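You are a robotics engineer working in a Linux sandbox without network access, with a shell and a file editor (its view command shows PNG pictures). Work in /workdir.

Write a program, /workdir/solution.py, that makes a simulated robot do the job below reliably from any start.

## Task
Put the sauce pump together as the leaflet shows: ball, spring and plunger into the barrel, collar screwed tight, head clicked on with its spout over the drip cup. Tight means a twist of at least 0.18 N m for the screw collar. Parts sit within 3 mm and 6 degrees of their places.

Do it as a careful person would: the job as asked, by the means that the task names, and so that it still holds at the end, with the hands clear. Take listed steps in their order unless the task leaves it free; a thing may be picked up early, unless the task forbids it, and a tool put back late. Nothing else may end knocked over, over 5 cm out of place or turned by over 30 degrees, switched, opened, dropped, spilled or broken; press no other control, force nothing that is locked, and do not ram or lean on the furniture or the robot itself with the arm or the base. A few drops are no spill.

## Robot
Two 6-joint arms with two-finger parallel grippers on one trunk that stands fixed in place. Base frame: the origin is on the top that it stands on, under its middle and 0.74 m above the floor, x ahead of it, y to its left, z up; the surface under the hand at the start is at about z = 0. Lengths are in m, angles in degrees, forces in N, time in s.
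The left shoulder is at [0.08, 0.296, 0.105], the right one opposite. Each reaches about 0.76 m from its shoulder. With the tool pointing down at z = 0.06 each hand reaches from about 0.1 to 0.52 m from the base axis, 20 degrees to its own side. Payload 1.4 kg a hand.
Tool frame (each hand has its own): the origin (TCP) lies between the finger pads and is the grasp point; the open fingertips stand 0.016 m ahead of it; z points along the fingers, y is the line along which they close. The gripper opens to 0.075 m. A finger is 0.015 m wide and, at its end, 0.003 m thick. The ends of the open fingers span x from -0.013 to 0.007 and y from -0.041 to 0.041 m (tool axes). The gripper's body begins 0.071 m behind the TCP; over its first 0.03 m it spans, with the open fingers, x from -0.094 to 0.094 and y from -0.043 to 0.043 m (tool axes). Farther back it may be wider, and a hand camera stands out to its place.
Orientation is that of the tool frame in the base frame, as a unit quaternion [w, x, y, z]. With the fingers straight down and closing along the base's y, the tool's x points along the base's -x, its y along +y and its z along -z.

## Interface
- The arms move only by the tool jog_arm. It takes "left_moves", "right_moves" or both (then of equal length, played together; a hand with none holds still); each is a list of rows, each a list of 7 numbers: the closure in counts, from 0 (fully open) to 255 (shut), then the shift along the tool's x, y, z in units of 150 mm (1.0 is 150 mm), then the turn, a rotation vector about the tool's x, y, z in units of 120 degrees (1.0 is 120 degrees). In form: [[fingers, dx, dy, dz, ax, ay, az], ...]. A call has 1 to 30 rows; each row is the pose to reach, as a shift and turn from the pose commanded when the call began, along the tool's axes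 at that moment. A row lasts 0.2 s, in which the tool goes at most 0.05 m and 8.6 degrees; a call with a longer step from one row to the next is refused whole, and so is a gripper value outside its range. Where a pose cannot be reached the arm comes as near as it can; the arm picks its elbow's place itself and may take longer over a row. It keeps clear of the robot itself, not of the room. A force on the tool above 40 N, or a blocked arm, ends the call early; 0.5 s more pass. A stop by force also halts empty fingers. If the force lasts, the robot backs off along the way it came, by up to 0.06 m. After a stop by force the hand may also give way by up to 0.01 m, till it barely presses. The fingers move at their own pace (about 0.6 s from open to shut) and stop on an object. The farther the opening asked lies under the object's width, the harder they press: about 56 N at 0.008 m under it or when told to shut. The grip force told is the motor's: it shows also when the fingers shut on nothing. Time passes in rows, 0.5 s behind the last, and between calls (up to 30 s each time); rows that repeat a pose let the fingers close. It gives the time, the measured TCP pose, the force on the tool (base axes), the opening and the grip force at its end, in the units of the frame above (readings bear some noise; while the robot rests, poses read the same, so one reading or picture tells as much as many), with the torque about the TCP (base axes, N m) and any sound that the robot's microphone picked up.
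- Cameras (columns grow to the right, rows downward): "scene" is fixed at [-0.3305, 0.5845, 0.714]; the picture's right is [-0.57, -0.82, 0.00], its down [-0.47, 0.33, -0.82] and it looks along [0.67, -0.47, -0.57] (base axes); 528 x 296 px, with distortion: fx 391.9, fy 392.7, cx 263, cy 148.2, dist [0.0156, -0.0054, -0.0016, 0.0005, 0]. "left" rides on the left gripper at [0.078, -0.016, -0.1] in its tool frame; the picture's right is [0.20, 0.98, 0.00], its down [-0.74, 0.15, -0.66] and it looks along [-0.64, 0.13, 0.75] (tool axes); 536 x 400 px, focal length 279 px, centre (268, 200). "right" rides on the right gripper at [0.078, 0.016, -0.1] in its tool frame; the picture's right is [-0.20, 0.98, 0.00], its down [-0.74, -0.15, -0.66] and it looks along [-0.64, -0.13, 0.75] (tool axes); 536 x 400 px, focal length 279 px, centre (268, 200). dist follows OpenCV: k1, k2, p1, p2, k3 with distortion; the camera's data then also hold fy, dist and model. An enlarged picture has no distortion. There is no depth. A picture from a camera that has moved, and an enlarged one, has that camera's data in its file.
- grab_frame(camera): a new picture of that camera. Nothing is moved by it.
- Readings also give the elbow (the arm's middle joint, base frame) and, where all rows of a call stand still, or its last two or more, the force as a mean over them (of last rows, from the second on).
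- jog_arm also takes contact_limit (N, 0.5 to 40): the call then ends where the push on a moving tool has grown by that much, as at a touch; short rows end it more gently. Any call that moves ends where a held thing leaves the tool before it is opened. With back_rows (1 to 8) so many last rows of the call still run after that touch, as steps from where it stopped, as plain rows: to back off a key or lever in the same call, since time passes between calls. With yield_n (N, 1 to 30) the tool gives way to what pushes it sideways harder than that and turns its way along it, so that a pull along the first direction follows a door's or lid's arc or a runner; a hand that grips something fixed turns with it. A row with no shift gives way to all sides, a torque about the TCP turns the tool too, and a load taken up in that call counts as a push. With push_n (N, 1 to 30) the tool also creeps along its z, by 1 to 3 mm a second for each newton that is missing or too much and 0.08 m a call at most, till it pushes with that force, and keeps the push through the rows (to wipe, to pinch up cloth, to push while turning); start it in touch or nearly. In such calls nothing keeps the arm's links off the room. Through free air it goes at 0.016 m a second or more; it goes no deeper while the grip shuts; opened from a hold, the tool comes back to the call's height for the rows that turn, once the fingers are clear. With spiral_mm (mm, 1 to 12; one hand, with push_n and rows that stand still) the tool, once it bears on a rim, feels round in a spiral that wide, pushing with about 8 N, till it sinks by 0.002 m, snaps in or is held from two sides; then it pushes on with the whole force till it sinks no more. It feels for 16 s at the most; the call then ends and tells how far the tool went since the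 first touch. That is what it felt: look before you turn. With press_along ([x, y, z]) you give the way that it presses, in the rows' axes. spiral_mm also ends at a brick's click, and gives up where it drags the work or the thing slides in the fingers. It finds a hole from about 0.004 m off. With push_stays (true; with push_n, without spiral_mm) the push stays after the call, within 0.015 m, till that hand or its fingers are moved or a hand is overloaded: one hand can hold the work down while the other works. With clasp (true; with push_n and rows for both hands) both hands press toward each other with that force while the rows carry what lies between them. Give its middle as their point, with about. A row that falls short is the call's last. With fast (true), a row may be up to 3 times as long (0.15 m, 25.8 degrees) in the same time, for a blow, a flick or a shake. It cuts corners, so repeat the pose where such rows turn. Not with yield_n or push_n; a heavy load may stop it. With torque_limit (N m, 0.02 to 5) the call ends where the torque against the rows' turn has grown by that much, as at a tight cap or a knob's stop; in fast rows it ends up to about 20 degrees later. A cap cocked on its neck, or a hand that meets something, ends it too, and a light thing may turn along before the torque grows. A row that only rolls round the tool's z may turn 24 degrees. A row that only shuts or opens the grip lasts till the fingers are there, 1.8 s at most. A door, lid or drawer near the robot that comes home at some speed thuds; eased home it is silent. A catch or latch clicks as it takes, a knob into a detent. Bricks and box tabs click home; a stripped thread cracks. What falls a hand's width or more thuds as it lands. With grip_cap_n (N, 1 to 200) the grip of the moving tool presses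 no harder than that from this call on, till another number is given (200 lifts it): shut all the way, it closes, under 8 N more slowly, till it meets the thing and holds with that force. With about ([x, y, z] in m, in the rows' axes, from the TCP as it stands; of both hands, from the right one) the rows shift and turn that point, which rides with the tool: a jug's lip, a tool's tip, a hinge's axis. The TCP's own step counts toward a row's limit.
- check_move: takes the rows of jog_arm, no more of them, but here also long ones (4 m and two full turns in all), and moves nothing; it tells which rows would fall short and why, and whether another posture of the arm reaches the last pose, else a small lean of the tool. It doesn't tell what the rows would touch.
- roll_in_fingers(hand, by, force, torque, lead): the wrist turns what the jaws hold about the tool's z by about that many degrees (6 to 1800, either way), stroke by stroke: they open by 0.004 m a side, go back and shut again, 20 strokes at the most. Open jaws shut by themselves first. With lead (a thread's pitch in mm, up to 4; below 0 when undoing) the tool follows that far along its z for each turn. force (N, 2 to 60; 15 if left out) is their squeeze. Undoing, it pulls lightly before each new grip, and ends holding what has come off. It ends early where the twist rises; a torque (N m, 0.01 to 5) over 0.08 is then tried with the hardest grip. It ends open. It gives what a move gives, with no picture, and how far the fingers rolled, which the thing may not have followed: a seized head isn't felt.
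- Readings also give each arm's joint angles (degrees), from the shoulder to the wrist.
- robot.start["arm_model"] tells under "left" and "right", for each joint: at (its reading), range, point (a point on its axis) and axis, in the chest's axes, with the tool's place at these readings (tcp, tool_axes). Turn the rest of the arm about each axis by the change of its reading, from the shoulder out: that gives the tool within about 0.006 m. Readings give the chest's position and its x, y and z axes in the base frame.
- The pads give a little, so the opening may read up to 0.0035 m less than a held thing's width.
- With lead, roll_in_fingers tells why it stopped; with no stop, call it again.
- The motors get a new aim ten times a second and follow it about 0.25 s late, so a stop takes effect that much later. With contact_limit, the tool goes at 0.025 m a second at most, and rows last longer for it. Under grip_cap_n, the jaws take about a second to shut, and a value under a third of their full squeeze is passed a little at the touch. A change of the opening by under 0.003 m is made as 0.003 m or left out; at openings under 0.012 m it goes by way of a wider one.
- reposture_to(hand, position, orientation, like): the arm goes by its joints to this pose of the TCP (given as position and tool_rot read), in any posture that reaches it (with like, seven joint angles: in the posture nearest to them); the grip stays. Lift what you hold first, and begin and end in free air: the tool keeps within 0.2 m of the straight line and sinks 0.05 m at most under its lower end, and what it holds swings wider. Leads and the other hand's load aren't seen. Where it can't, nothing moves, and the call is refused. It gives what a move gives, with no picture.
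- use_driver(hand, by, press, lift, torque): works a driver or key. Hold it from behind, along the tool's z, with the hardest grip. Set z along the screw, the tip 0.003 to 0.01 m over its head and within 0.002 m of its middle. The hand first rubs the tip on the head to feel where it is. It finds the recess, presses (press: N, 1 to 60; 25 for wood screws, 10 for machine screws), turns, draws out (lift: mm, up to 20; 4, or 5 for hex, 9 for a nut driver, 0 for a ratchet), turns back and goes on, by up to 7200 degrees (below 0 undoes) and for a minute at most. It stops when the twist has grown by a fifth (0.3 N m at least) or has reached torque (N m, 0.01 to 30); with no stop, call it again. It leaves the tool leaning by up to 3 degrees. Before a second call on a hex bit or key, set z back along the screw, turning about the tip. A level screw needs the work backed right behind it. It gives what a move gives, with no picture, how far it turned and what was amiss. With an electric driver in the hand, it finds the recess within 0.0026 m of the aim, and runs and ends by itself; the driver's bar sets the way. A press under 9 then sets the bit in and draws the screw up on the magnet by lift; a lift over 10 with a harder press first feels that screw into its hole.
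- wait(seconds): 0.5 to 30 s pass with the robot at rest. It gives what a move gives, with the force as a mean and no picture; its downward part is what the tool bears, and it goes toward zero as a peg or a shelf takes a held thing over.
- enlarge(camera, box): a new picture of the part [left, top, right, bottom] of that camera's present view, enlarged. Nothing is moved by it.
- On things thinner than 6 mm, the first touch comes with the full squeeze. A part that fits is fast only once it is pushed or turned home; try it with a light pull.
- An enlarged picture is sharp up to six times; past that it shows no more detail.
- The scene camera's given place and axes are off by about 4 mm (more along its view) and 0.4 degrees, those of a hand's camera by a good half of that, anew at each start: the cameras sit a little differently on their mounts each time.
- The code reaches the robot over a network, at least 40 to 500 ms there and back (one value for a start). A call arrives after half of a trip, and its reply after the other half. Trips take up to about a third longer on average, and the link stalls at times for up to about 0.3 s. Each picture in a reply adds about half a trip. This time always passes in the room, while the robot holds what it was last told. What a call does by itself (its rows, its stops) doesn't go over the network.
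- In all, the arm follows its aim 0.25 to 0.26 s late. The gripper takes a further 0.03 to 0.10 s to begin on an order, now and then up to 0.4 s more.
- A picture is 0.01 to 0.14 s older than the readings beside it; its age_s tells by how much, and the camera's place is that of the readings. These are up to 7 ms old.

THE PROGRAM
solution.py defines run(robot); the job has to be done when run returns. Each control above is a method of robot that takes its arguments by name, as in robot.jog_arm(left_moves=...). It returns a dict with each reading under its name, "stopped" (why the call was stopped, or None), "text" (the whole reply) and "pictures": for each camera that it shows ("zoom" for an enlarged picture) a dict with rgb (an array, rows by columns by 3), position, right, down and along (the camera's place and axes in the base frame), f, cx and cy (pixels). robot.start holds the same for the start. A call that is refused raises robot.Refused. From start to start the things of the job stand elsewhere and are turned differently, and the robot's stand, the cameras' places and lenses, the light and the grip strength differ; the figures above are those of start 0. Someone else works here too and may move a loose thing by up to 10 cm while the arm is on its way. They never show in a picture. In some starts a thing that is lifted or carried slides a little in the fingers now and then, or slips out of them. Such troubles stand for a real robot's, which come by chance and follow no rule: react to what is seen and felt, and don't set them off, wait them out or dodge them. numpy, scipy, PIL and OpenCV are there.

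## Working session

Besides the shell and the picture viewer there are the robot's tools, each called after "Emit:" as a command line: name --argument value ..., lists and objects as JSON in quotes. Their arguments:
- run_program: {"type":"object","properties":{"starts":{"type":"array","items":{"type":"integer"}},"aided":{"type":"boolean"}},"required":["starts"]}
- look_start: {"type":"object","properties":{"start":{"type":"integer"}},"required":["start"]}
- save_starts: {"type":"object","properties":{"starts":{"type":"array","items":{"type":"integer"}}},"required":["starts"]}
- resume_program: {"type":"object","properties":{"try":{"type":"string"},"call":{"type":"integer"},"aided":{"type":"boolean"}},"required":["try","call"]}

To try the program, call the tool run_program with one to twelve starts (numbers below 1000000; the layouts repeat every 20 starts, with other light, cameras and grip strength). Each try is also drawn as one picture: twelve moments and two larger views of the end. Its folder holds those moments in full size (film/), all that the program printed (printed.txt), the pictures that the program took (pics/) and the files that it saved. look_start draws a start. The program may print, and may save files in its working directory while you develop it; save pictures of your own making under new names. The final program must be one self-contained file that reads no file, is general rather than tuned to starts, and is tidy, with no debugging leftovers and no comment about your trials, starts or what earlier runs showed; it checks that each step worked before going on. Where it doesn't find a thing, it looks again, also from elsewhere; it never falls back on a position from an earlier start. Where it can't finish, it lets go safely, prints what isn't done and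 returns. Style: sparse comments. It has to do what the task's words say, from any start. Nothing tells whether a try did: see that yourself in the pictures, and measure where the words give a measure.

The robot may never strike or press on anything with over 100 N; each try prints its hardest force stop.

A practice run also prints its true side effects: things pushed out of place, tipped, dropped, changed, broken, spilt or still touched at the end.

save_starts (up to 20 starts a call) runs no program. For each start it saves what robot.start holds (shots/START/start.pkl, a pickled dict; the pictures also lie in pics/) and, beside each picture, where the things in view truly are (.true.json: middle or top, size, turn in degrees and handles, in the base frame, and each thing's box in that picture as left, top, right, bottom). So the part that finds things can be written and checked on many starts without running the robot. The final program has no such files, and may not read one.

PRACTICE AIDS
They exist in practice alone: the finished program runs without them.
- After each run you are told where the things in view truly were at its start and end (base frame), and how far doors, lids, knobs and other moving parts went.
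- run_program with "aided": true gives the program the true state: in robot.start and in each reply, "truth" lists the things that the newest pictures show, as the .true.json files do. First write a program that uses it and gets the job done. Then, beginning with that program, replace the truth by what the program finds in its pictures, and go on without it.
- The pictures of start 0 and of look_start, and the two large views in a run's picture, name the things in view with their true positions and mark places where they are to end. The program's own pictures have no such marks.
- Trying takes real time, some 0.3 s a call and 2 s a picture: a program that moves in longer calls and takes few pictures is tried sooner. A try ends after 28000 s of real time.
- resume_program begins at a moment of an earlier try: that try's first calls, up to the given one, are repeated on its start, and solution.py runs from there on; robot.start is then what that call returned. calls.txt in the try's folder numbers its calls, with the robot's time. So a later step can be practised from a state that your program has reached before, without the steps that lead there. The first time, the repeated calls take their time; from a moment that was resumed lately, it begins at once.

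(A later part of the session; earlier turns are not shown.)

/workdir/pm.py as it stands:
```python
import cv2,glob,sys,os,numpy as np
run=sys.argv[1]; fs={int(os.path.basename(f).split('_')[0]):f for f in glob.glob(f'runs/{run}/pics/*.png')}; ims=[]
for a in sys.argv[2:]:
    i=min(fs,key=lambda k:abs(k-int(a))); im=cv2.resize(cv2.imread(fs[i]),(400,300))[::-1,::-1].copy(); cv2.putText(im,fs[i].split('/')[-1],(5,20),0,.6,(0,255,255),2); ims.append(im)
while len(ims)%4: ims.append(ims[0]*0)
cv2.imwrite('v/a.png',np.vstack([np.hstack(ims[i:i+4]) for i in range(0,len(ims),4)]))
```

View /workdir/runs/037_start137/film.png

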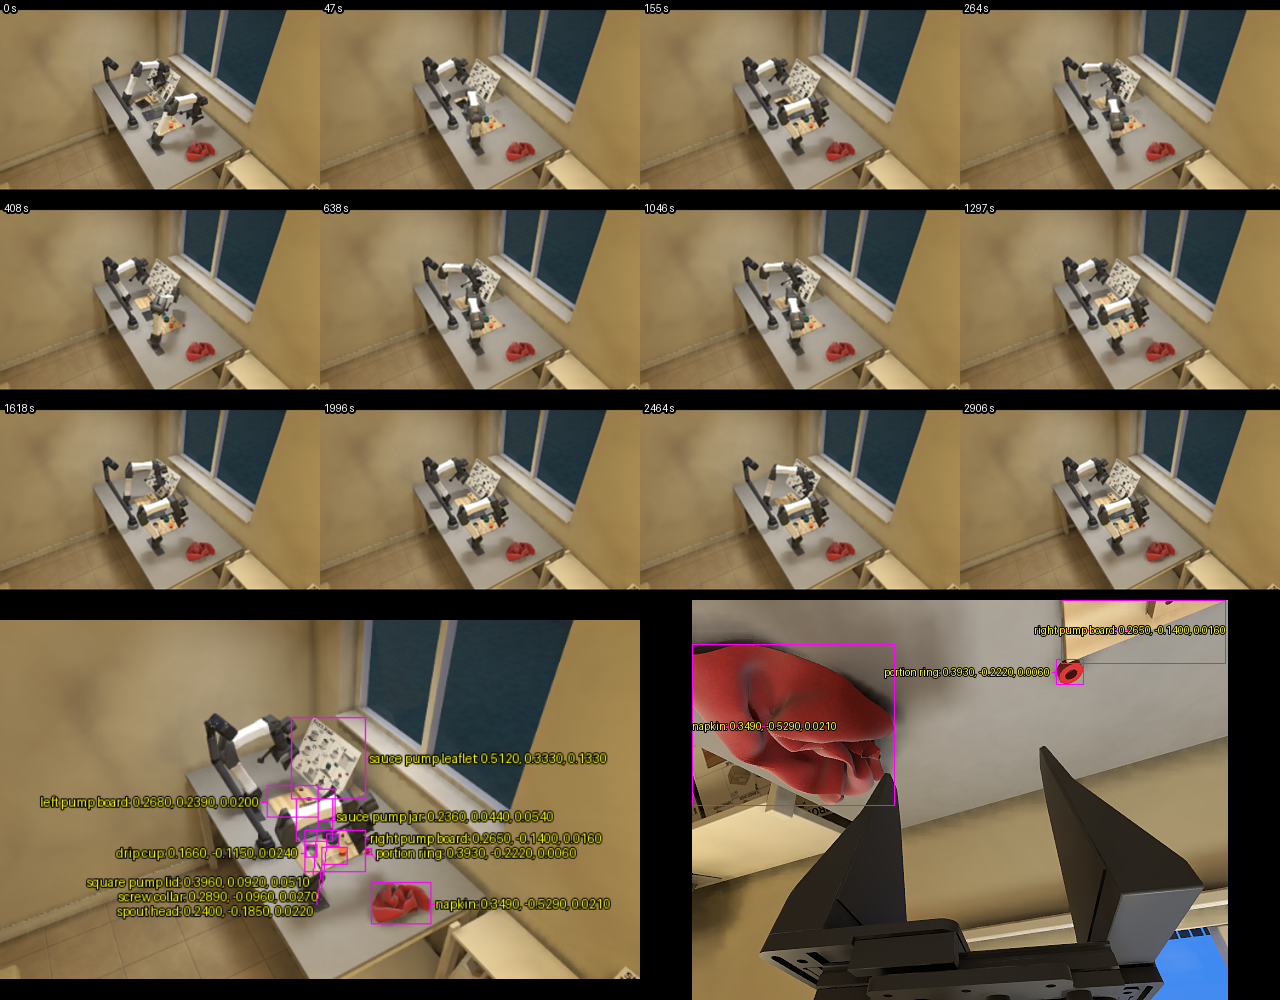

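```bash
cd /workdir && cat src/i_job.py
```

```text
# ---------------------------------------------------------------- handling the parts

class Place:
    """Where a part goes: into a mouth of its host, by some depth.

    The other heights count from the seat: where the part enters, where it can no longer fall beside,
    and where the hand stops. The run-up begins above the entry. A part that goes over the stem
    has the height of its hole.
    """

    def __init__(self, host, mouth, depth, entry, caught, stop, play=0.6, hole=0, run_up=22):
        self.host, self.mouth = host, np.array(mouth) * MM
        self.depth, self.entry, self.caught, self.stop, self.play, self.hole, self.run_up = (
            np.array([depth, entry, caught, stop, play, hole, run_up]) * MM)


PLACES = {
    "lid": Place("jar", (0, 0, 108), 8, entry=8, caught=3.5, stop=-7),
    "barrel": Place("lid", (0, 0, 34), 105, entry=105, caught=80, stop=-3, play=1),
    "ball": Place("barrel", (0, 0, 119), 113, entry=117, caught=125, stop=117, play=1.5),
    "spring": Place("barrel", (0, 0, 119), 107, entry=107, caught=92, stop=74, play=1),
    "plunger": Place("barrel", (0, 0, 119), 47, entry=47, caught=22, stop=-2, play=1),
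    "collar": Place("barrel", (0, 0, 119), 29, entry=95, caught=13.5, stop=3, hole=33),
    "ring": Place("collar", (0, 0, 36), 0, entry=59, caught=40, stop=6, hole=3),
    "head": Place("plunger", (0, 0, 113), 13.5, entry=13.5, caught=11.7, stop=0, hole=3),
    "cup": Place("jar", (0, -101.3, 11.7), 6.3, entry=6.5, caught=3, stop=-7, run_up=13),
}
SETTLED = Doubt(spread(0.8, 0.3, 0.15, 0.5))
CREEPING = np.array([0.3, 0.3, 0, 0.1, 0.1, 0.1])


def toppled(name, T):
    return name == "head" and lean(T) > 50 * DEG


def retreat(name, tool):
    """Where the hand goes after letting go. Over the cup, the spout is in the way."""
    return drawn(tool @ shift(0, 0, -0.025), -0.005 if name == "cup" else 0.018)


class Hands(Bench):
    """Takes parts and puts them in their places."""
    skew = np.zeros(2)

    def seat(self, name):
        """The pose in which the part belongs."""
        place = PLACES[name]
        mouth = apply(self.scene.poses[place.host], place.mouth)
        return pose(rz(heading(self.scene.poses["jar"][:3, 0])), mouth - place.depth * UP)

    def offset(self, name):
        """How far the part is beside and above its seat, and how far it is tilted and turned."""
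        T, seat = self.scene.poses[name], self.seat(name)
        T = max((T @ flip for flip in HANDLING[name].flips), key=lambda T: T[2, 2])
        if name == "ball":
            T = pose(p=apply(T, shape_of(name).middle) - shape_of(name).middle)
        step = between(turned_like(seat, T, HANDLING[name].period), T)
        return norm(step[:2]), step[2], norm(step[3:5]), abs(step[5])

    def plan(self, arms, name, start, goal, lift, travel):
        """The best move of one of the arms, or None."""
        handling, moves = BY_THE_SPOUT if toppled(name, start) else HANDLING[name], []
        for arm in arms:
            arm.refresh()
            room = self.room(arm, (*BOARDS, *self.built), (name,), alone=True)
            moves.append(plan_move(room, shape_of(name), handling, start, goal, lift, travel, self.skew))
        return min(filter(None, moves), key=lambda move: move.cost, default=None)

    def stages(self, name, near, attitudes=None):
        """Resting poses for the part on free spots of the bench, the nearest first."""
        shape, relief = shape_of(name), self.scene.relief(name)
        lying = {"barrel": 88, "plunger": 93, "spring": 90}
        attitudes = attitudes or (leaning(lying[name], 45) if name in lying else turns(45, 360 if name == "head" else 45))
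        places = np.array(list(itertools.product(np.arange(0.18, 0.45, 0.035), np.arange(-0.4, 0.41, 0.035))))
        others = self.scene.bodies(name, *BOARDS) + self.berths()
        for place, R in itertools.product(places[np.argsort(norm(places - near[:2, 3], axis=1))], attitudes):
            T = self.scene.resting(name, R, place[None], relief)[0]
            if np.ptp(relief(apply(T, shape.skin * 1.2))) == 0 and gap(apply(T, shape.skin), others, 0.04) >= 0.035:
                yield T

    def grasp(self, name, move):
        arm, scene, handling = move.arm, self.scene, move.handling
        near, standoff = (name, *BOARDS, *self.built), min(STANDOFF, move.lift)
        scene.poses[name] = move.start
        self.park(self.other(arm))
        if arm.width > move.opening + 3 * MM:
            if self.room(arm).clearance(arm.q, move.opening) < 4 * MM:
                self.park(arm)
            arm.fingers(move.opening)
        self.travel(arm, arm.joints(drawn(move.start @ move.take, standoff)), near)
        if arm.width < move.opening - 3 * MM:
            arm.fingers(move.opening)
        shot, fixed = self.shoot(arm, self.points(name)), [other for other in self.landmarks() if other != name]
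        scene.adjust([shot], {}, (2, 1.5, 1), fixed)
        doubt = Doubt(spread(2.5, 0.7, 2, 3), 30 if name == "spring" else 0.01)
        scene.refit([shot], name, doubt)
        scene.adjust([shot], {name: doubt}, (1, 0.7, 0.5), fixed)
        if scene.share(name) < SURE:
            self.refute(name)
            raise Setback(f"the {name} is not where it was")
        tool = turned_like(scene.poses[name], move.start, handling.period) @ move.take
        q = arm.joints(tool)
        if joint_room(q) < 0 or self.room(arm, near).clearance(q, move.opening) < 0:
            raise Setback(f"the {name} needs another grasp")
        try:
            for share in (0.85, 0.5):
                arm.slide(drawn(tool, share * standoff))
            for share in (0.34, 0.2, 0.09, 0):
                if norm(arm.step(drawn(tool, share * standoff), handling.pad)) > 8 * MM:
                    raise Setback(f"the fingers do not get round the {name}")
            arm.held, arm.handling = name, handling
            arm.fingers(0, handling.squeeze)
            self.feel(arm)
        except Setback:
            arm.held, arm.opening = None, move.opening
            arm.relax()
            self.back_off(arm, name, drawn(arm.tool(), standoff))
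            self.lose(name)
            raise
        arm.grip = inv(arm.tool()) @ scene.poses[name]
        arm.grip[1, 3] -= apply(arm.grip, apply(move.take, handling.pad))[1]

    def feel(self, arm):
        if not arm.holding():
            raise Setback(f"the fingers do not hold the {arm.held}")

    def let_go(self, arm):
        name, handling = arm.held, arm.handling
        self.scene.poses[name] = arm.tool() @ arm.grip
        arm.relax()
        arm.fingers(max(arm.width, handling.width) + min(handling.spare))
        arm.held = None
        inside = arm.width < handling.width - 4 * MM
        if inside:
            arm.fingers(0)
        self.back_off(arm, name, raised(arm.tool(), STANDOFF) if inside else retreat(name, arm.tool()))

    def set_down(self, arm, *stages):
        """Lays the held part down at the first stage that the hand can reach."""
        name, handling = arm.held, arm.handling
        near = (*BOARDS, *self.built)
        room = self.room(arm, near)
        as_held = [R @ arm.load()[0][1][:3, :3] for R in turns(45)]
        for stage in itertools.chain(stages, self.stages(name, arm.tool()), self.stages(name, arm.tool(), as_held)):
            for above, R in itertools.product((0, 6 * MM), turns(360 // handling.copies)):
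                tool = raised(stage, above) @ pose(R) @ inv(arm.grip)
                if rate(room, [(raised(tool, height), handling.width + 0.01) for height in (0, STANDOFF)]):
                    self.travel(arm, arm.joints(raised(tool, STANDOFF)), near)
                    arm.slide(raised(tool, 15 * MM))
                    for height in np.array([10, 6, 3, 0, -3]) * MM:
                        arm.step(raised(tool, height), handling.pad, CREEPING)
                    return self.let_go(arm)
        raise Setback(f"there is no place to lay the {name} down")

    def fit_pump(self, shots, reaches, **others):
        pump = {name: FLAT if name == "jar" else SETTLED for name in self.built if name not in HIDDEN}
        if "plunger" in pump:
            pump["plunger"] = Doubt(spread(0.5, 1, 2, 0.1), pivot=(0, 0, 0.015))
        self.scene.adjust(shots, {**pump, **others}, reaches, BOARDS)
        self.verify_pump(0.45)

    def verify_pump(self, share):
        good, seen = sum(self.scene.support[name] for name in self.built if name not in HIDDEN)
        if good < share * seen:
            self.lose("jar")
            raise Setback("the pump is not where it was")

    def sight(self, arm, name, slips):
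        """Measures the held part against the pump with both cameras; slips tell how far it may have slid, in mm."""
        scene = self.scene
        self.feel(arm)
        scene.poses[name] = arm.tool() @ arm.grip
        upper = [self.points(name, low=0.06)] if name in ("barrel", "plunger") else []
        shots = [self.shoot(arm, self.joint_region(name), *upper), self.shoot(self.other(arm), self.joint_region(name))]
        self.fit_pump(shots, (2, 1.5, 1))
        tool, fits = arm.tool(), []
        for slip in slips:
            scene.poses[name] = tool @ arm.grip
            slip *= 0.45 if name == "ball" else 1
            doubt = Doubt(np.r_[np.array([slip, 0.3 + slip / 5, slip]) * MM, np.array([0.4, 2, 0.4]) * slip * DEG],
                          20 * slip if name == "spring" else 0.01, tool[:3, :3], apply(inv(arm.grip), HANDLING[name].pad))
            fits.append((scene.refit(shots, name, doubt), scene.poses[name], doubt))
            if fits[-1][0] > 0.7:
                break
        _, scene.poses[name], doubt = max(fits, key=lambda fit: fit[0])
        self.fit_pump(shots, (1, 0.7, 0.5), **{name: doubt})
        if scene.share(name) < SEEN:
            raise Setback(f"the {name} has shifted in the fingers")
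        arm.grip = inv(arm.tool()) @ scene.poses[name]

    def joint_region(self, name, depth=0.025):
        """Points round the part's lower end and what lies beneath it."""
        low = self.points(name, high=0.03)
        return np.vstack([low, low - min(depth, low[:, 2].min()) * UP])

    def bring(self, name, move):
        """Carries the part over its place and has the other hand's camera watch."""
        arm, watcher, place = move.arm, self.other(move.arm), PLACES[name]
        move.attitude = self.upright(name, move)
        self.travel(arm, arm.joints(self.tool_at(name, move, place.entry + place.run_up)), (*BOARDS, *self.built))
        way = [self.tool_at(name, move, height) for height in np.linspace(place.entry, place.stop, 3)]
        sweep = [body for q in map(arm.joints, way + [retreat(name, way[-1])]) if q is not None for body in arm.bodies(q)]
        self.scene.poses[name] = arm.tool() @ arm.grip
        own_view = unit(self.scene.poses[name][:3, 3] - (arm.tool() @ arm.mount)[:3, 3])
        q = self.viewpoint(watcher, self.joint_region(name, 0.07), (name, *self.built), 22 * DEG, [own_view], sweep)
        if q is not None:
            self.travel(watcher, q)
        self.sight(arm, name, (3, 7, 12))
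        if name == "lid":
            # A bare jar that has slid along itself still shows many of its edges.
            self.verify_pump(0.63)

    def upright(self, name, move):
        """The tool's orientation in which the part stands as it should."""
        grip = move.arm.grip
        return (turned_like(self.seat(name), move.goal @ move.put @ grip, HANDLING[name].period) @ inv(grip))[:3, :3]

    def lead(self, name, move, height):
        """The point of the held part that has to keep to the way in, and where it belongs at that height."""
        place, seat = PLACES[name], self.seat(name)[:3, 3]
        along = place.hole or max(0, place.entry - height)
        if place.hole:
            stem = self.scene.poses["plunger"]
            top = apply(stem, (0, 0, 0.105))
            share = np.clip((seat[2] + height + along - top[2] + 0.045) / 0.03, 0, 1) if name == "collar" else 1
            level = min(seat[2] + height + along, top[2])
            seat[:2] += share * (top + stem[:3, 2] * (level - top[2]) - seat)[:2]
        return apply(move.arm.grip, (0, 0, along)), seat + (height + along) * UP

    def tool_at(self, name, move, height):
        point, goal = self.lead(name, move, height)
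        return pose(move.attitude, goal - move.attitude @ point)

    def step(self, name, move, height, gains=STEERING):
        return move.arm.step(self.tool_at(name, move, height), self.lead(name, move, height)[0], gains)

    def line_up(self, name, move, level):
        """Brings the part just above that height. The joints only steer finely while they keep moving one way."""
        arm, place = move.arm, PLACES[name]
        for _ in range(3):
            move.attitude = self.upright(name, move)
            for share in (1, 0.68):
                T = self.tool_at(name, move, level + share * place.run_up)
                if joint_room(arm.joints(T)) > 0:
                    arm.slide(T, 0.005)
            for share in (0.55, 0.43, 0.32):
                self.step(name, move, level + share * place.run_up)
            self.sight(arm, name, (1.2, 5))
            if norm(between(pose(move.attitude), pose(self.upright(name, move)))) < 1.5 * DEG:
                for share in (0.23, 0.14, 0.07, 0.02):
                    if norm(self.step(name, move, level + share * place.run_up)[:2]) < place.play and share < 0.2:
                        return

    def lower(self, name, move, level):
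        """Goes straight down from that height until something is in the way; returns the height reached."""
        height, reached, stop = level + 1 * MM, level + 5 * MM, PLACES[name].stop
        while True:
            height = max(stop, height - (2.5 * MM if height > level - 8 * MM else 5 * MM))
            before, reached = reached, height - self.step(name, move, height, CREEPING)[2]
            if height == stop or reached - height > (8 if before - reached < 1.5 * MM else 13) * MM:
                return reached

    def wiggle(self, name, move, level):
        """Feels round for the way in with a light push."""
        arm, T = move.arm, self.tool_at(name, move, level - 4 * MM)
        offsets = np.vstack([circle(3 * MM, 0, 6), circle(5.5 * MM, 0, 9), np.zeros((2, 3))])
        path = [arm.joints(shift(*offset) @ T) for offset in offsets]
        if min(map(joint_room, path)) > 0:
            arm.send([q + arm.trim for q in path])

    def insert(self, name, move):
        level, caught = PLACES[name].entry, PLACES[name].caught
        for _ in range(3):
            self.line_up(name, move, level)
            level = self.lower(name, move, level)
            if level >= caught:
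                self.wiggle(name, move, level)
                level = self.lower(name, move, level - 3 * MM)
            if level < caught:
                return
            move.arm.relax()
        raise Setback(f"the {name} does not go in")
```

```bash
cd /workdir && cat src/j_run.py
```

```text
# ---------------------------------------------------------------- the job

PITCH = 3.2 * MM
TIGHT = 0.4
LIFT = 0.045
ATTEMPTS = 7


class Job(Hands):
    def __init__(self, robot):
        super().__init__(robot)
        self.tight, self.mishaps = False, Counter()

    def choose(self, name):
        """A move that takes the part to its place, or else to a stage from where it can be; and that stage."""
        place, start = PLACES[name], self.scene.poses[name]
        stop = max(place.stop, 0)
        goal, travel = raised(self.seat(name), stop), place.entry + place.run_up - stop
        beside, above, _, _ = self.offset(name)
        lift = max(place.entry + place.run_up - above, place.run_up) if beside < 0.02 else LIFT
        takers = [arm for arm in self.arms
                  if any(self.plan([arm], name, start, start @ flip, lift, 0) for flip in HANDLING[name].flips)]
        if takers and toppled(name, start):
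            for stage in self.righting_stages(start):
                move = self.plan(takers, name, start, stage, lift, STANDOFF)
                if move:
                    return move, stage
        elif takers:
            luckier, other = sorted(self.arms, key=lambda arm: self.mishaps[arm])
            for arms in [self.arms] if self.mishaps[other] < self.mishaps[luckier] + 2 else [[luckier], [other]]:
                move = self.plan(arms, name, start, goal, lift, travel)
                if move:
                    return move, None
                for stage in itertools.islice(self.stages(name, start), 0, 600, 7):
                    if self.plan(arms, name, stage, goal, LIFT, travel):
                        move = self.plan(takers, name, start, stage, lift, STANDOFF)
                        if move:
                            return move, stage
        self.refute(name)
        raise Setback(f"no grasp serves for the {name}")

    def righting_stages(self, start):
        """Stages from which the toppled head falls a quarter turn nearer to upright, and then roomier ones as it lies."""
        for tilt in (0, 22) if lean(start) < 130 * DEG else (108,):
            attitudes = [R @ ry(side * tilt * DEG) for R in turns(30) for side in (1, -1)]
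            yield from itertools.islice(self.stages("head", start, attitudes), 0, 170, 5)
        as_it_lies = [R @ start[:3, :3] for R in turns(45)]
        yield from itertools.islice(self.stages("head", shift(0.33, 0.7 * start[1, 3], 0), as_it_lies), 0, 200, 3)

    def carry(self, name):
        move, stage = self.choose(name)
        arm = move.arm
        try:
            self.grasp(name, move)
        except Setback:
            self.mishaps[arm] += 1
            raise
        arm.slide(raised(arm.tool(), move.lift), 0.004)
        self.feel(arm)
        if stage is not None:
            return self.set_down(arm, stage)
        self.bring(name, move)
        self.insert(name, move)
        if name == "head":
            self.press(move)
        self.let_go(arm)
        self.check(name, 0.01 if name == "collar" else 0)

    def check(self, name, height=0, afresh=False):
        """Looks whether the part is at that height over its seat; it counts as lost if it is not seen there."""
        scene = self.scene
        released = scene.poses[name]
        scene.poses[name] = expected = turned_like(raised(self.seat(name), height), released)
        if name == "head":
            scene.poses[name] = expected = self.seat(name)
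        points = self.points(name, low={"barrel": 0.1, "plunger": 0.06}.get(name, -1))
        doubt = Doubt(spread(1.2, 2.5, 2, 3), {"spring": 90, "head": 15}.get(name, 0.01))
        for dip in (15, 28, 40) if name in HIDDEN else (25, 40) if afresh else (0, 25):
            shots = self.look(points, [name], dip * DEG) if dip else [self.shoot(arm, points) for arm in self.arms]
            scene.poses[name] = expected
            self.fit_pump(shots, (2, 1.5, 1))
            scene.refit(shots, name, doubt)
            self.fit_pump(shots, (1, 0.7, 0.5), **{name: doubt})
            if scene.share(name) > HIDDEN.get(name, SURE):
                return
        scene.poses[name] = released
        self.lose(name)

    def press(self, move):
        """Pushes the held head straight down until it clicks."""
        arm = move.arm
        q, point = arm.joints(self.tool_at("head", move, 0)), apply(arm.grip, (0, 0, 0.01))
        for force in (4, 8, 12, 16, 20, 24, 28, 32, 35):
            arm.send([arm.pressing(q, force, point)] * 2)
            if any(sound in str(arm.reply.get("heard")) for sound in ("snap", "click")):
                break
        arm.send([arm.pressing(q, share * force, point) for share in (0.8, 0.6, 0.4, 0.2, 0, 0)])

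    def settle_head(self):
        """Turns the head on the stem until its spout is over the cup's seat, and presses it home."""
        move = self.plan(self.arms, "head", self.scene.poses["head"], self.seat("head"), STANDOFF, 0)
        if not move:
            raise Setback("no grasp serves to turn the head")
        self.grasp("head", move)
        arm, T = move.arm, self.scene.poses["head"]
        move.attitude = self.upright("head", move)
        arm.follow([arm.joints(P @ inv(arm.grip)) for P in line(T, self.seat("head"), angle=3 * DEG)])
        self.press(move)
        self.let_go(arm)
        self.check("head")

    def plan_strokes(self):
        """The arm, the tilt and the azimuths that give the longest strokes on the collar."""
        handling, options = HANDLING["collar"], []
        ends = [shift(*T[:3, 3]) for T in (self.scene.poses["collar"], self.seat("collar"))]
        for arm, tilt in itertools.product(self.arms, np.array([32, 26, 38, 20]) * DEG):
            arm.refresh()
            room = self.room(arm, (*self.built, "collar"), alone=True)

            def serves(azimuth):
                grasp = handling.grasp(azimuth, tilt)
                return rate(room, [(T @ grasp, width) for T in ends for width in (handling.width, WIDEST)])

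            bearing = heading(ends[0][:3, 3] - SHOULDER[arm.hand])
            back, ahead = (list(itertools.takewhile(serves, bearing + way * np.arange(0, 56, 5) * DEG)) for way in (1, -1))
            options.append((arm, tilt, back[::-1] + ahead[1:]))
        best = max(options, key=lambda option: len(option[2]))
        if len(best[2]) < 7:
            raise Setback("there is no room to turn the collar")
        return best

    def screw(self):
        """Turns the collar down stroke by stroke. The light grip slips long before anything could strip."""
        arm, tilt, azimuths = self.plan_strokes()
        handling, seat, height = HANDLING["collar"], self.seat("collar")[:3, 3], self.offset("collar")[1]
        opening, drop = WIDEST - 2 * MM, PITCH * (azimuths[0] - azimuths[1]) / (2 * np.pi)

        def tool(azimuth):
            return shift(*seat + max(height, 0) * UP) @ handling.grasp(azimuth, tilt)

        def swing_to(start, end):
            arm.follow([arm.joints(tool(a)) for a in np.linspace(start, end, 2 + int(abs(end - start) / (7 * DEG)))])

        middle = at = azimuths[len(azimuths) // 2]
        self.park(self.other(arm))
        self.travel(arm, arm.joints(tool(at) @ shift(0, 0, -0.04)), (*self.built, "collar"))
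        arm.fingers(opening)
        arm.handling, self.tight, snug = handling, False, False
        try:
            arm.slide(tool(at))
            while not self.tight and height > -2 * PITCH:
                swing_to(at, azimuths[0])
                arm.step(tool(azimuths[1]), handling.pad)
                arm.fingers(0, 15)
                if not arm.holding():
                    raise Setback("the fingers do not hold the collar")
                # Near the seat the twist is read at every step, for the fingers roll off a collar that stays behind.
                for part in np.array_split(azimuths[2:], len(azimuths) - 2 if snug or height < 2 * MM else 3):
                    arm.send([arm.pressing(arm.joints(tool(a)), 4, handling.pad) for a in part])
                    at, height = part[-1], height - drop * len(part)
                    self.tight = arm.torque[2] > TIGHT
                    if self.tight or arm.width < handling.width - 3.5 * MM or not snug and arm.torque[2] > TIGHT / 2:
                        snug = True
                        break
                arm.relax()
                arm.fingers(opening)
            swing_to(at, middle)
        finally:
            arm.opening = opening
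            arm.relax()
            self.back_off(arm, "collar", arm.tool() @ shift(0, 0, -0.04))
            self.check("collar", max(height, 0))

    def on_pump(self, name):
        """Whether the part has been caught by its place, if not yet made fast."""
        if name not in self.scene.poses:
            return False
        beside, above, tilt, _ = self.offset(name)
        return beside < 5 * MM and above < PLACES[name].caught and tilt < 9 * DEG

    def seated(self, name):
        if name not in self.scene.poses:
            return False
        beside, above, tilt, turn = self.offset(name)
        slack = 2.5 if name in HIDDEN else 1
        return max(beside / (5 * MM), abs(above) / (2.5 * MM), tilt / (4.5 * DEG), turn / (3.5 * DEG)) < slack

    def find_pump(self):
        if "jar" in self.lost:
            before = self.lost["jar"]
            self.find("jar", [before])
            for part in set(self.built[1:]) & set(self.scene.poses):
                self.scene.poses[part] = self.scene.poses["jar"] @ inv(before) @ self.scene.poses[part]

    def advance(self, name):
        """Does the next thing that the part needs."""
        self.find_pump()
        if name in self.lost:
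            self.find(name, [self.seat(name), self.lost[name]])
        elif self.done(name):
            self.check(name, afresh=True)
        elif name == "collar" and self.on_pump(name):
            self.screw()
        elif name == "head" and self.on_pump(name):
            self.settle_head()
        else:
            self.carry(name)

    def recover(self):
        """Frees the hands after a setback. What may be caught by the pump is left there, the rest is laid down."""
        for arm in self.arms:
            name = arm.held
            if name:
                arm.relax(12)  # Fingers that have lost a part take their time to shut.
                self.scene.poses[name] = arm.tool() @ arm.grip
                if "jar" in self.lost:
                    caught = False
                elif arm.holding():
                    caught = name not in HIDDEN and self.on_pump(name)
                else:
                    caught = self.offset(name)[0] < 0.04
                if caught or arm.width < 4 * MM:
                    self.let_go(arm)
                else:
                    self.mishaps[arm] += 2
                    self.lose(name)
                    self.back_off(arm, name, raised(arm.tool(), 0.03))
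                    self.find_pump()
                    self.set_down(arm)
                self.lose(name)
                self.park(arm)

    def done(self, name):
        hands_free = not any(arm.held for arm in self.arms)
        return hands_free and "jar" not in self.lost and self.seated(name) and (self.tight or name != "collar")

    def install(self, name, action):
        """Begins with the action, and goes on until the part is in its place."""
        setbacks, self.mishaps = 0, Counter()
        for _ in range(2 * ATTEMPTS):
            try:
                self.recover()
                action(name)
                if self.done(name):
                    return self.built.append(name)
            except (Setback, self.robot.Refused) as trouble:
                print(f"Setback: {trouble}")
                setbacks += 1
                self.skew = self.scene.rng.uniform(-1, 1, 2) * (7.5 * DEG, 3 * DEG)
                if setbacks == ATTEMPTS:
                    break
            action = self.advance
        raise Setback(f"the {name} could not be put in its place")

    def assemble(self):
        for name in PARTS:
            self.install(name, self.advance)
        # These two move at a touch, so they get a last look.
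        for name in ("head", "cup"):
            self.built.remove(name)
            self.install(name, partial(self.check, afresh=True))

    def withdraw(self):
        """Lets go of everything and takes the hands clear."""
        for action in [self.recover] * 3 + [partial(self.park, arm) for arm in self.arms]:
            try:
                action()
            except (Setback, self.robot.Refused) as trouble:
                print(f"Setback: {trouble}")


def run(robot):
    job = Job(robot)
    try:
        job.take_stock()
        job.assemble()
    except Exception as trouble:  # Whatever went wrong, the hands have to get clear.
        print(f"Giving up: {trouble}")
    job.withdraw()
    missing = [name for name in PARTS if name not in job.built]
    print("Not done: " + ", ".join(missing) if missing else "The pump is together.")
```

```bash
cd /workdir && cat pl.py; sed -n '1,3p' runs/037_start137/calls.txt | cut -c1-200; python3 pl.py 037_start137 330 520 | cut -c1-140
```

```text
from dev import *
import json
j=load_state('027_start20/state_0556_head.pkl'); run=sys.argv[1]; lo,hi=map(int,sys.argv[2:4]); out=[]
for f in sorted(glob.glob(f'runs/{run}/pics/*.json'),key=lambda f:int(f.split('/')[-1].split('_')[0])):
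    n,c=f.split('/')[-1][:-5].split('_')
    if c not in SIDE or not lo<=int(n)<=hi: continue
    p=json.load(open(f)); C=pose(Rotation.from_matrix(np.c_[p['right'],p['down'],p['along']]).as_matrix(),p['position']); T=C@inv(j.arms[c=='right'].stated_mount)
    out.append('%s%s(%d,%d,%d)'%(n,c[0],*(T[:3,3]*1000).round()))
print(' '.join(out))
1 1.2 s jog_arm
2 2.8 s jog_arm
3 5.5 s jog_arm
351l(261,60,236) 353r(201,-26,191) 359l(269,49,234) 371l(271,49,264) 374r(202,-25,195) 382l(269,50,249) 385r(201,-25,195) 403l(270,51,250) 4
```

```bash
cd /workdir && python3 pl.py 037_start137 330 620; awk '$1>=290 && $1<=440' runs/037_start137/calls.txt | grep -v "jog_arm$" | tr '\n' ';' | cut -c1-1800; python3 pm.py 037_start137 351 353 359 371 374 382 385 403 406 420 440 460
```

```text
351l(261,60,236) 353r(201,-26,191) 359l(269,49,234) 371l(271,49,264) 374r(202,-25,195) 382l(269,50,249) 385r(201,-25,195) 403l(270,51,250) 406r(201,-25,194) 431l(262,57,236) 433r(201,-25,194) 439l(270,46,229) 451l(271,50,264) 454r(202,-24,194) 461l(270,51,250) 464r(202,-24,193) 489l(261,59,240) 491r(201,-24,193) 497l(270,46,234) 509l(273,50,261) 512r(200,-24,195) 519l(271,50,249) 522r(200,-24,195) 547l(261,58,236) 549r(200,-24,194) 555l(269,47,233) 567l(272,49,266) 570r(200,-23,196) 577l(270,50,250) 580r(200,-23,196) 605l(260,56,239) 607r(200,-24,195) 612l(267,44,231)
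290 529.0 s grab_frame;291 529.3 s enlarge;314 556.9 s grab_frame;315 557.2 s enlarge;316 558.1 s grab_frame;317 558.4 s enlarge;321 576.7 s grab_frame;322 577.1 s enlarge;333 597.7 s grab_frame;334 598.0 s enlarge;335 598.4 s enlarge;336 599.2 s grab_frame;337 599.6 s enlarge;343 606.9 s grab_frame;344 607.2 s enlarge;345 607.5 s enlarge;346 608.4 s grab_frame;347 608.7 s enlarge;364 630.3 s grab_frame;365 630.6 s enlarge;366 631.0 s enlarge;367 631.8 s grab_frame;368 632.2 s enlarge;391 659.7 s grab_frame;392 660.1 s enlarge;393 660.9 s grab_frame;394 661.2 s enlarge;398 678.6 s grab_frame;399 679.0 s enlarge;410 699.7 s grab_frame;411 700.0 s enlarge;412 700.4 s enlarge;413 701.1 s grab_frame;414 701.5 s enlarge;420 708.5 s grab_frame;421 708.9 s enlarge;422 709.4 s enlarge;423 710.2 s grab_frame;424 710.6 s enlarge;
```

View /workdir/v/a.png

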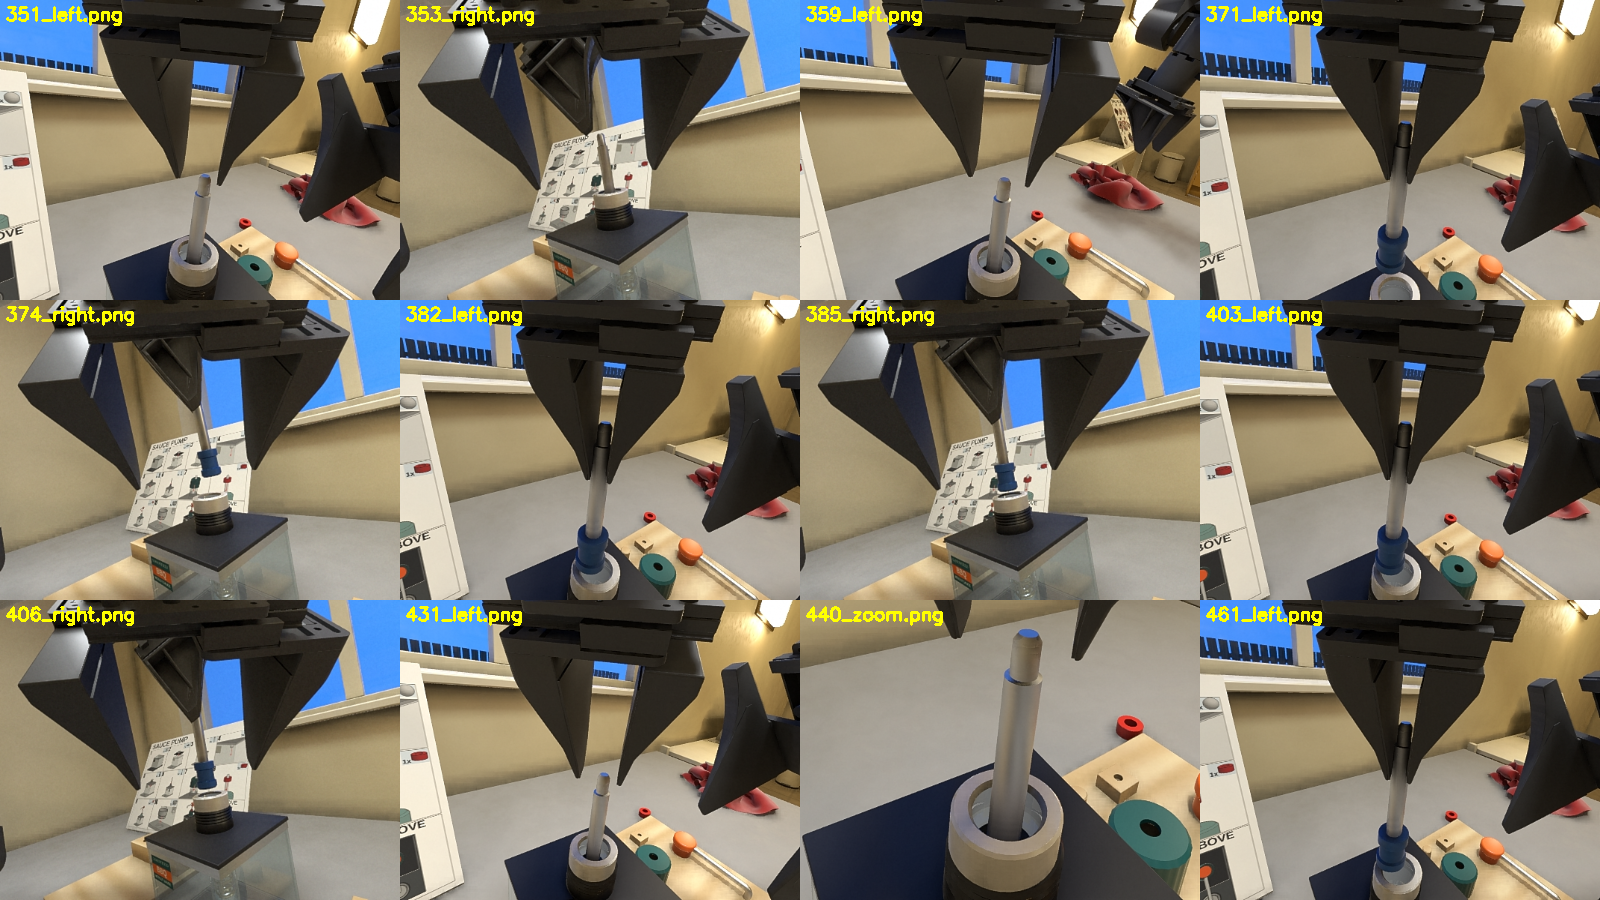

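```bash
cd /workdir && cat dev.py | head -60; grep -n "class Shot" -A32 src/*.py | cut -d- -f3- | head -60; grep -n "def shoot" -A26 src/h_bench.py; grep -n "def adjust" -A34 src/e_scene.py; grep -n "def refit" -A22 src/e_scene.py; grep -n -i "plunger" src/b_shapes.py src/g_plan.py; grep -n -i "def barrel" -A10 src/b_shapes.py; grep -n -i "def plunger" -A10 src/b_shapes.py
```

```text
import os; os.environ['OPENBLAS_NUM_THREADS']='1'
import build,pickle,glob,time,sys
exec(compile(build.source(),'sol','exec'))
np.set_printoptions(precision=2,suppress=True,linewidth=170)
NAMES={'sauce pump jar':'jar','square pump lid':'lid','pump barrel':'barrel','valve ball':'ball','pump spring':'spring','pump plunger':'plunger','portion ring':'ring','drip cup':'cup','screw collar':'collar','spout head':'head','left pump board':'left board','right pump board':'right board','sauce pump leaflet':'leaflet'}
def load(run):
    run=glob.glob(f'/workdir/runs/{run}')[0]; log=pickle.load(open(run+'/log.pkl','rb'))
    ids=sorted({os.path.basename(f).split('_')[0] for f in glob.glob(run+'/pics/*.png')},key=int)
    for i,(n,a,r) in zip(ids,[x for x in log if x[2]['pictures']]):
        for c,p in r['pictures'].items(): p['rgb']=cv2.imread(f'{run}/pics/{i}_{c}.png')[...,::-1].copy(); p['id']=int(i)
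    return log
def truths(log):
    t={}
    for n,a,r in log:
        for x in r.get('truth',[]):
            if x['name'] in NAMES: t[NAMES[x['name']]]=x
    return t
def survey_shots(k):
    log=load(f'00[67]_start{k}'); arms={h:ArmModel(h,log[0][2]) for h in SIDE}; shots={h:[] for h in SIDE}
    for i,(n,a,r) in enumerate(log):
        if 'left_position' in r:
            for A in arms.values(): A.read(r)
        for h in SIDE:
            if h in r['pictures']: shots[h].append(Shot(arms[h],arms['left' if h=='right' else 'right'],r['pictures'][h]))
    return arms,shots,truths(log)
def offby(scene,name,t):
    T=scene.poses[name]; c=apply(T,shape_of(name).middle)
    return (c-t[name]['centre'])*1000, np.degrees(lean(T))-t[name]['tilt']
def draw(image,scene,names=None,scale=1,poses=None):
    im=cv2.resize(np.clip(np.exp(image.log)-25,0,255).astype(np.uint8)[...,::-1],None,fx=scale,fy=scale,interpolation=cv2.INTER_CUBIC); poses=poses or scene.poses
    for n in names or poses:
        e=image.visible_edges(shape_of(n),poses[n],[(shape_of(k),T) for k,T in poses.items()])
        for u in (image.project(outline(e,poses[n],image.shot.camera[:3,3])[0])+.5)*scale-.5: cv2.circle(im,(int(u[0]*8),int(u[1]*8)),6,(0,255,0),-1,cv2.LINE_AA,3)
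    return im[::-1,::-1].copy()
def show(ims,cols=4,scale=1):
    ims=list(ims)
    while len(ims)%cols: ims.append(np.zeros_like(ims[0]))
    cv2.imwrite('/workdir/v/a.png',cv2.resize(np.vstack([np.hstack(ims[i:i+cols]) for i in range(0,len(ims),cols)]),None,fx=scale,fy=scale,interpolation=cv2.INTER_AREA))
def run_shots(run):
    log=load(run); arms={h:ArmModel(h,log[0][2]) for h in SIDE}; shots=[]; last={}
    for i,(n,a,r) in enumerate(log):
        if 'left_position' in r:
            for A in arms.values(): A.read(r)
        for c,p in r['pictures'].items():
            h=a.get('camera',c)
            if h not in SIDE: continue
            if c=='zoom' and h in last and norm(last[h].reading[:3,3]-p['position'])<3e-4: last[h].images.append(Image(last[h],p)); last[h].images[-1].id=p['id']
            elif c!='zoom': last[h]=Shot(arms[h],arms['left' if h=='right' else 'right'],p); last[h].images[0].id=p['id']; shots.append(last[h])
    return arms,shots,log
def plot(series,size=(900,150),lines=True,label=''):
    """series: list of (x,y,colours)"""
    W,H=size; im=np.full((H,W,3),255,np.uint8); X=np.concatenate([s[0] for s in series]); Y=np.concatenate([s[1] for s in series])
    x0,x1,y0,y1=X.min(),X.max()+1e-9,Y.min(),Y.max()+1e-9; f=lambda x,y:(int(40+(x-x0)/(x1-x0)*(W-50)),int(H-14-(y-y0)/(y1-y0)*(H-20)))
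    def ticks(a,b,n):
        s=10**np.floor(np.log10((b-a)/n)); s*=[m for m in(1,2,5,10) if (b-a)/(s*m)<=n][0]; return np.arange(np.ceil(a/s)*s,b,s)
    for y in ticks(y0,y1,6): cv2.line(im,f(x0,y),f(x1,y),(215,)*3); cv2.putText(im,'%.3g'%round(y,6),(0,f(x0,y)[1]+3),0,.35,(0,0,0))
    for x in ticks(x0,x1,W//70): cv2.line(im,f(x,y0),f(x,y1),(215,)*3); cv2.putText(im,'%.3g'%round(x,6),(f(x,y0)[0]-8,H-2),0,.35,(0,0,0))
    for x,y,c in series:
        P=[f(a,b) for a,b in zip(x,y)]
        if lines: cv2.polylines(im,[np.array(P)],False,(150,)*3 if isinstance(c,list) else c)
src/c_vision.py:218:class Shot:
    """What one hand's camera saw from one place."""
    knowledge = np.diag(spread(0.4, 0.4, 0.12, 0.12) ** -2)

    def __init__(self, arm, other, picture):
        self.arm, self.q, self.width = arm, arm.q, arm.width
        self.other_bodies = other.bodies() + link_bodies(arm.frames(arm.q))[:2]
        axes = Rotation.from_matrix(np.c_[picture["right"], picture["down"], picture["along"]])
        self.reading = pose(axes.as_matrix(), picture["position"])
        self.residue = np.zeros(6)
        self.images = [Image(self, picture)]
        self.place()

    def place(self):
        self.camera = twisted(self.arm.true_camera(self.reading, self.q), self.residue)

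    def tool(self):
        return self.camera @ inv(self.arm.mount)

    def robot_bodies(self):
        return hand_bodies(self.arm.hand, self.tool(), self.width) + self.other_bodies


def likeness(images, shape, poses, blur, count=60):
    """How well each of the poses explains the images; poses may be a function of the image."""
    edges, edges_seen, colour, colour_seen = sum(
        image.evidence(shape, poses(image) if callable(poses) else poses, blur, shape.plain[:count]) for image in images)
    slack = 0.25 * min(len(images), 4)
    return edges / (edges_seen + slack) + 0.4 * colour / (colour_seen + slack)


def climb(merit, deviation, blurs, rng, count=300):
    """Cross-entropy search for the step with the greatest merit(steps, blur)."""
48:    def shoot(self, arm, *regions):
49-        """Takes a picture, and an enlargement of each set of points."""
50-        gc.collect()  # Old shots are large, and they and their images refer to each other.
51-        shot = Shot(arm, self.other(arm), self.robot.grab_frame(camera=arm.hand)["pictures"][arm.hand])
52-        wide = shot.images[0]
53-        for points in regions:
54-            pixels = wide.project(points[wide.contains(points)])
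55-            if len(pixels):
56-                size = wide.size * np.clip(((np.ptp(pixels, axis=0) + 24) / wide.size).max(), 1 / 6, 1)
57-                corner = np.clip((pixels.min(0) + pixels.max(0) - size) / 2, 0, wide.size - size)
58-                if size[0] < 0.7 * wide.size[0]:
59-                    reply = self.robot.enlarge(camera=arm.hand, box=[int(v) for v in (*corner, *(corner + size))])
60-                    shot.images.append(Image(shot, reply["pictures"]["zoom"]))
61-        self.scene.register(shot, self.landmarks())
62-        return shot
63-
64-    def berths(self):
65-        return [(shape_of(BERTHS[name]), self.scene.poses[name]) for name in self.landmarks() if name in BERTHS]
66-
67-    def room(self, arm, close=(), without=(), alone=False):
68-        """The arm's room; it is alone when the other one is parked."""
69-        without, other = (*without, arm.held), self.other(arm)
70-        near = [(shape_of(name), T) for name, T in self.scene.poses.items() if name in close and name not in without]
71-        floor = 0 if close else max((TALLEST.get(name, 0.04) for name in self.lost), default=0)
72-        other_arm = other.bodies(station(other.hand, *PARKED)) if alone else other.bodies() + other.load()
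73-        return Room(arm, self.scene.bodies(*close, *without) + self.berths(), near, other_arm, floor)
74-
199:    def adjust(self, shots, free, reaches, fixed=(), learn=False):
200-        """Fits the free things (name: doubt), the shots and the arms' errors to the edges in the pictures."""
201-        arms = list({shot.arm.hand: shot.arm for shot in shots}.values())
202-        sizes = [len(arm.errors) for arm in arms] + [6] * (len(shots) + len(free))
203-        ends = np.cumsum(sizes)
204-        slot = {key: np.arange(end - size, end) for key, size, end in zip([*arms, *shots, *free], sizes, ends)}
205-        prior = np.zeros((ends[-1], ends[-1]))
206-        for key, at in slot.items():
207-            prior[np.ix_(at, at)] = (free[key].knowledge(shape_of(key), self.poses[key]) if key in free
208-                                     else key.knowledge)
209-        moved = np.zeros(ends[-1])
210-        for shot in shots:
211-            shot.residue = between(shot.arm.true_camera(shot.reading, shot.q), shot.camera)
212-            moved[slot[shot]], moved[slot[shot.arm]] = shot.residue, shot.arm.errors - shot.arm.expected
213-        names, samples = [*free, *fixed], {}
214-        for round_, reach in enumerate(np.array(reaches) * MM):
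215-            terms, tally = [], {name: np.zeros(2) for name in names}
216-            for shot in shots:
217-                chain = shot.arm.sensitivity(shot.reading, shot.q)
218-                for image, name in itertools.product(shot.images, names):
219-                    T = self.poses[name]
220-                    if round_ % 3 == 0:
221-                        samples[image, name] = image.visible_edges(shape_of(name), T, self.bodies())
222-                    if len(samples[image, name]) > 3:
223-                        match = Match(image, samples[image, name], T, reach)
224-                        J = -match.slopes(shot.camera[:3, 3])
225-                        J, at = np.c_[J @ chain, J], np.r_[slot[shot.arm], slot[shot]]
226-                        if name in free:
227-                            J, at = np.c_[J, match.slopes(T[:3, 3])], np.r_[at, slot[name]]
228-                        terms.append((at, J, match))
229-                        tally[name] += match.tally
230-            step, H = robust_step(prior, moved, terms)
231-            moved += step
232-            for arm in arms:
233-                arm.errors = arm.errors + step[slot[arm]]
139:    def refit(self, shots, name, doubt):
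140-        """Fits a thing afresh round its believed pose; returns the share of its edges found."""
141-        samples = partial(self.samples, [image for shot in shots for image in shot.images], name)
142-        self.poses[name], share = self.best_fit(shape_of(name), self.poses[name], doubt, samples, 8)
143-        return share
144-
145-    def register(self, shot, names):
146-        """Moves the shot's camera so that the things meet their edges."""
147-        view, samples = Shape(), []
148-        for image in shot.images:
149-            edges = [placed(image.visible_edges(shape_of(name), self.poses[name], self.bodies()), self.poses[name])
150-                     for name in names]
151-            samples.append((image, self.rng.permutation(np.vstack([view.edges, *edges]))))
152-        view.edges = np.vstack([edges for _, edges in samples])
153-        if len(view.edges) > 40:
154-            view.middle, view.radius = view.edges[:, :3].mean(0), 0.3
155-            doubt = Doubt(spread(2.5, 2.5, 1, 1), pivot=shot.camera[:3, 3])
156-            T, _ = self.best_fit(view, np.eye(4), doubt, lambda _: samples, 4)
157-            shot.camera = inv(T) @ shot.camera
158-
159-    def candidates(self, images, name, area, count):
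160-        """The likeliest resting poses within the area, well apart from each other."""
161-        shape, relief = shape_of(name), self.relief(name)
src/b_shapes.py:182:        "plunger": lambda: Shape("blue").drum(9.5, (0, 21)).drum(11.3, (2, 7.7)).drum(11.3, (21.2, 29.2))
src/g_plan.py:116:    "plunger": Handling(12, [70, 85], 25),
126:def barrel_shape():
127-    barrel = Shape("clear").rod((0, 0, 3), (0, 0, 105), 15, opaque=False).bar((0, 0, 0), (0, 0, 3), 13, opaque=False)
128-    barrel.ring(13, 0, plain=False).drum(19.3, (105, 119), bevel=1).ring(13.5, 119)
129-    return barrel.paint([(0, 0, z) for z in range(8, 100, 8)])
130-
131-
132-def spring_shape():
133-    height = np.linspace(2.5, 57.5, 400)
134-    angle = 2 * np.pi * (height - 30) / 6.05
135-    spring = Shape("busy").curve(np.c_[10 * np.cos(angle), 10 * np.sin(angle), height], 0.85)
136-    for z in (0.9, 59.1):
```

```bash
cd /workdir && python3 pl.py 037_start137 600 760; python3 pm.py 037_start137 605 607 612 624 627 635 638 660 664 680 700 720; ls runs/037_start137/pics | awk -F_ '$1>=349 && $1<=362' | tr '\n' ' '
```

```text
605l(260,56,239) 607r(200,-24,195) 612l(267,44,231) 625l(274,48,263) 628r(203,-24,196) 635l(272,49,249) 638r(203,-24,196) 662l(263,56,235) 664r(202,-24,194) 670l(271,47,231) 682l(270,49,262) 685r(202,-23,197) 692l(272,50,248) 695r(202,-23,196) 714l(271,50,248) 717r(201,-23,195) 735l(271,51,247) 738r(201,-23,195)
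351_left.json 351_left.png 352_zoom.json 352_zoom.png 353_right.json 353_right.png 354_zoom.json 354_zoom.png 359_left.json 359_left.png 360_zoom.json 360_zoom.png 
```

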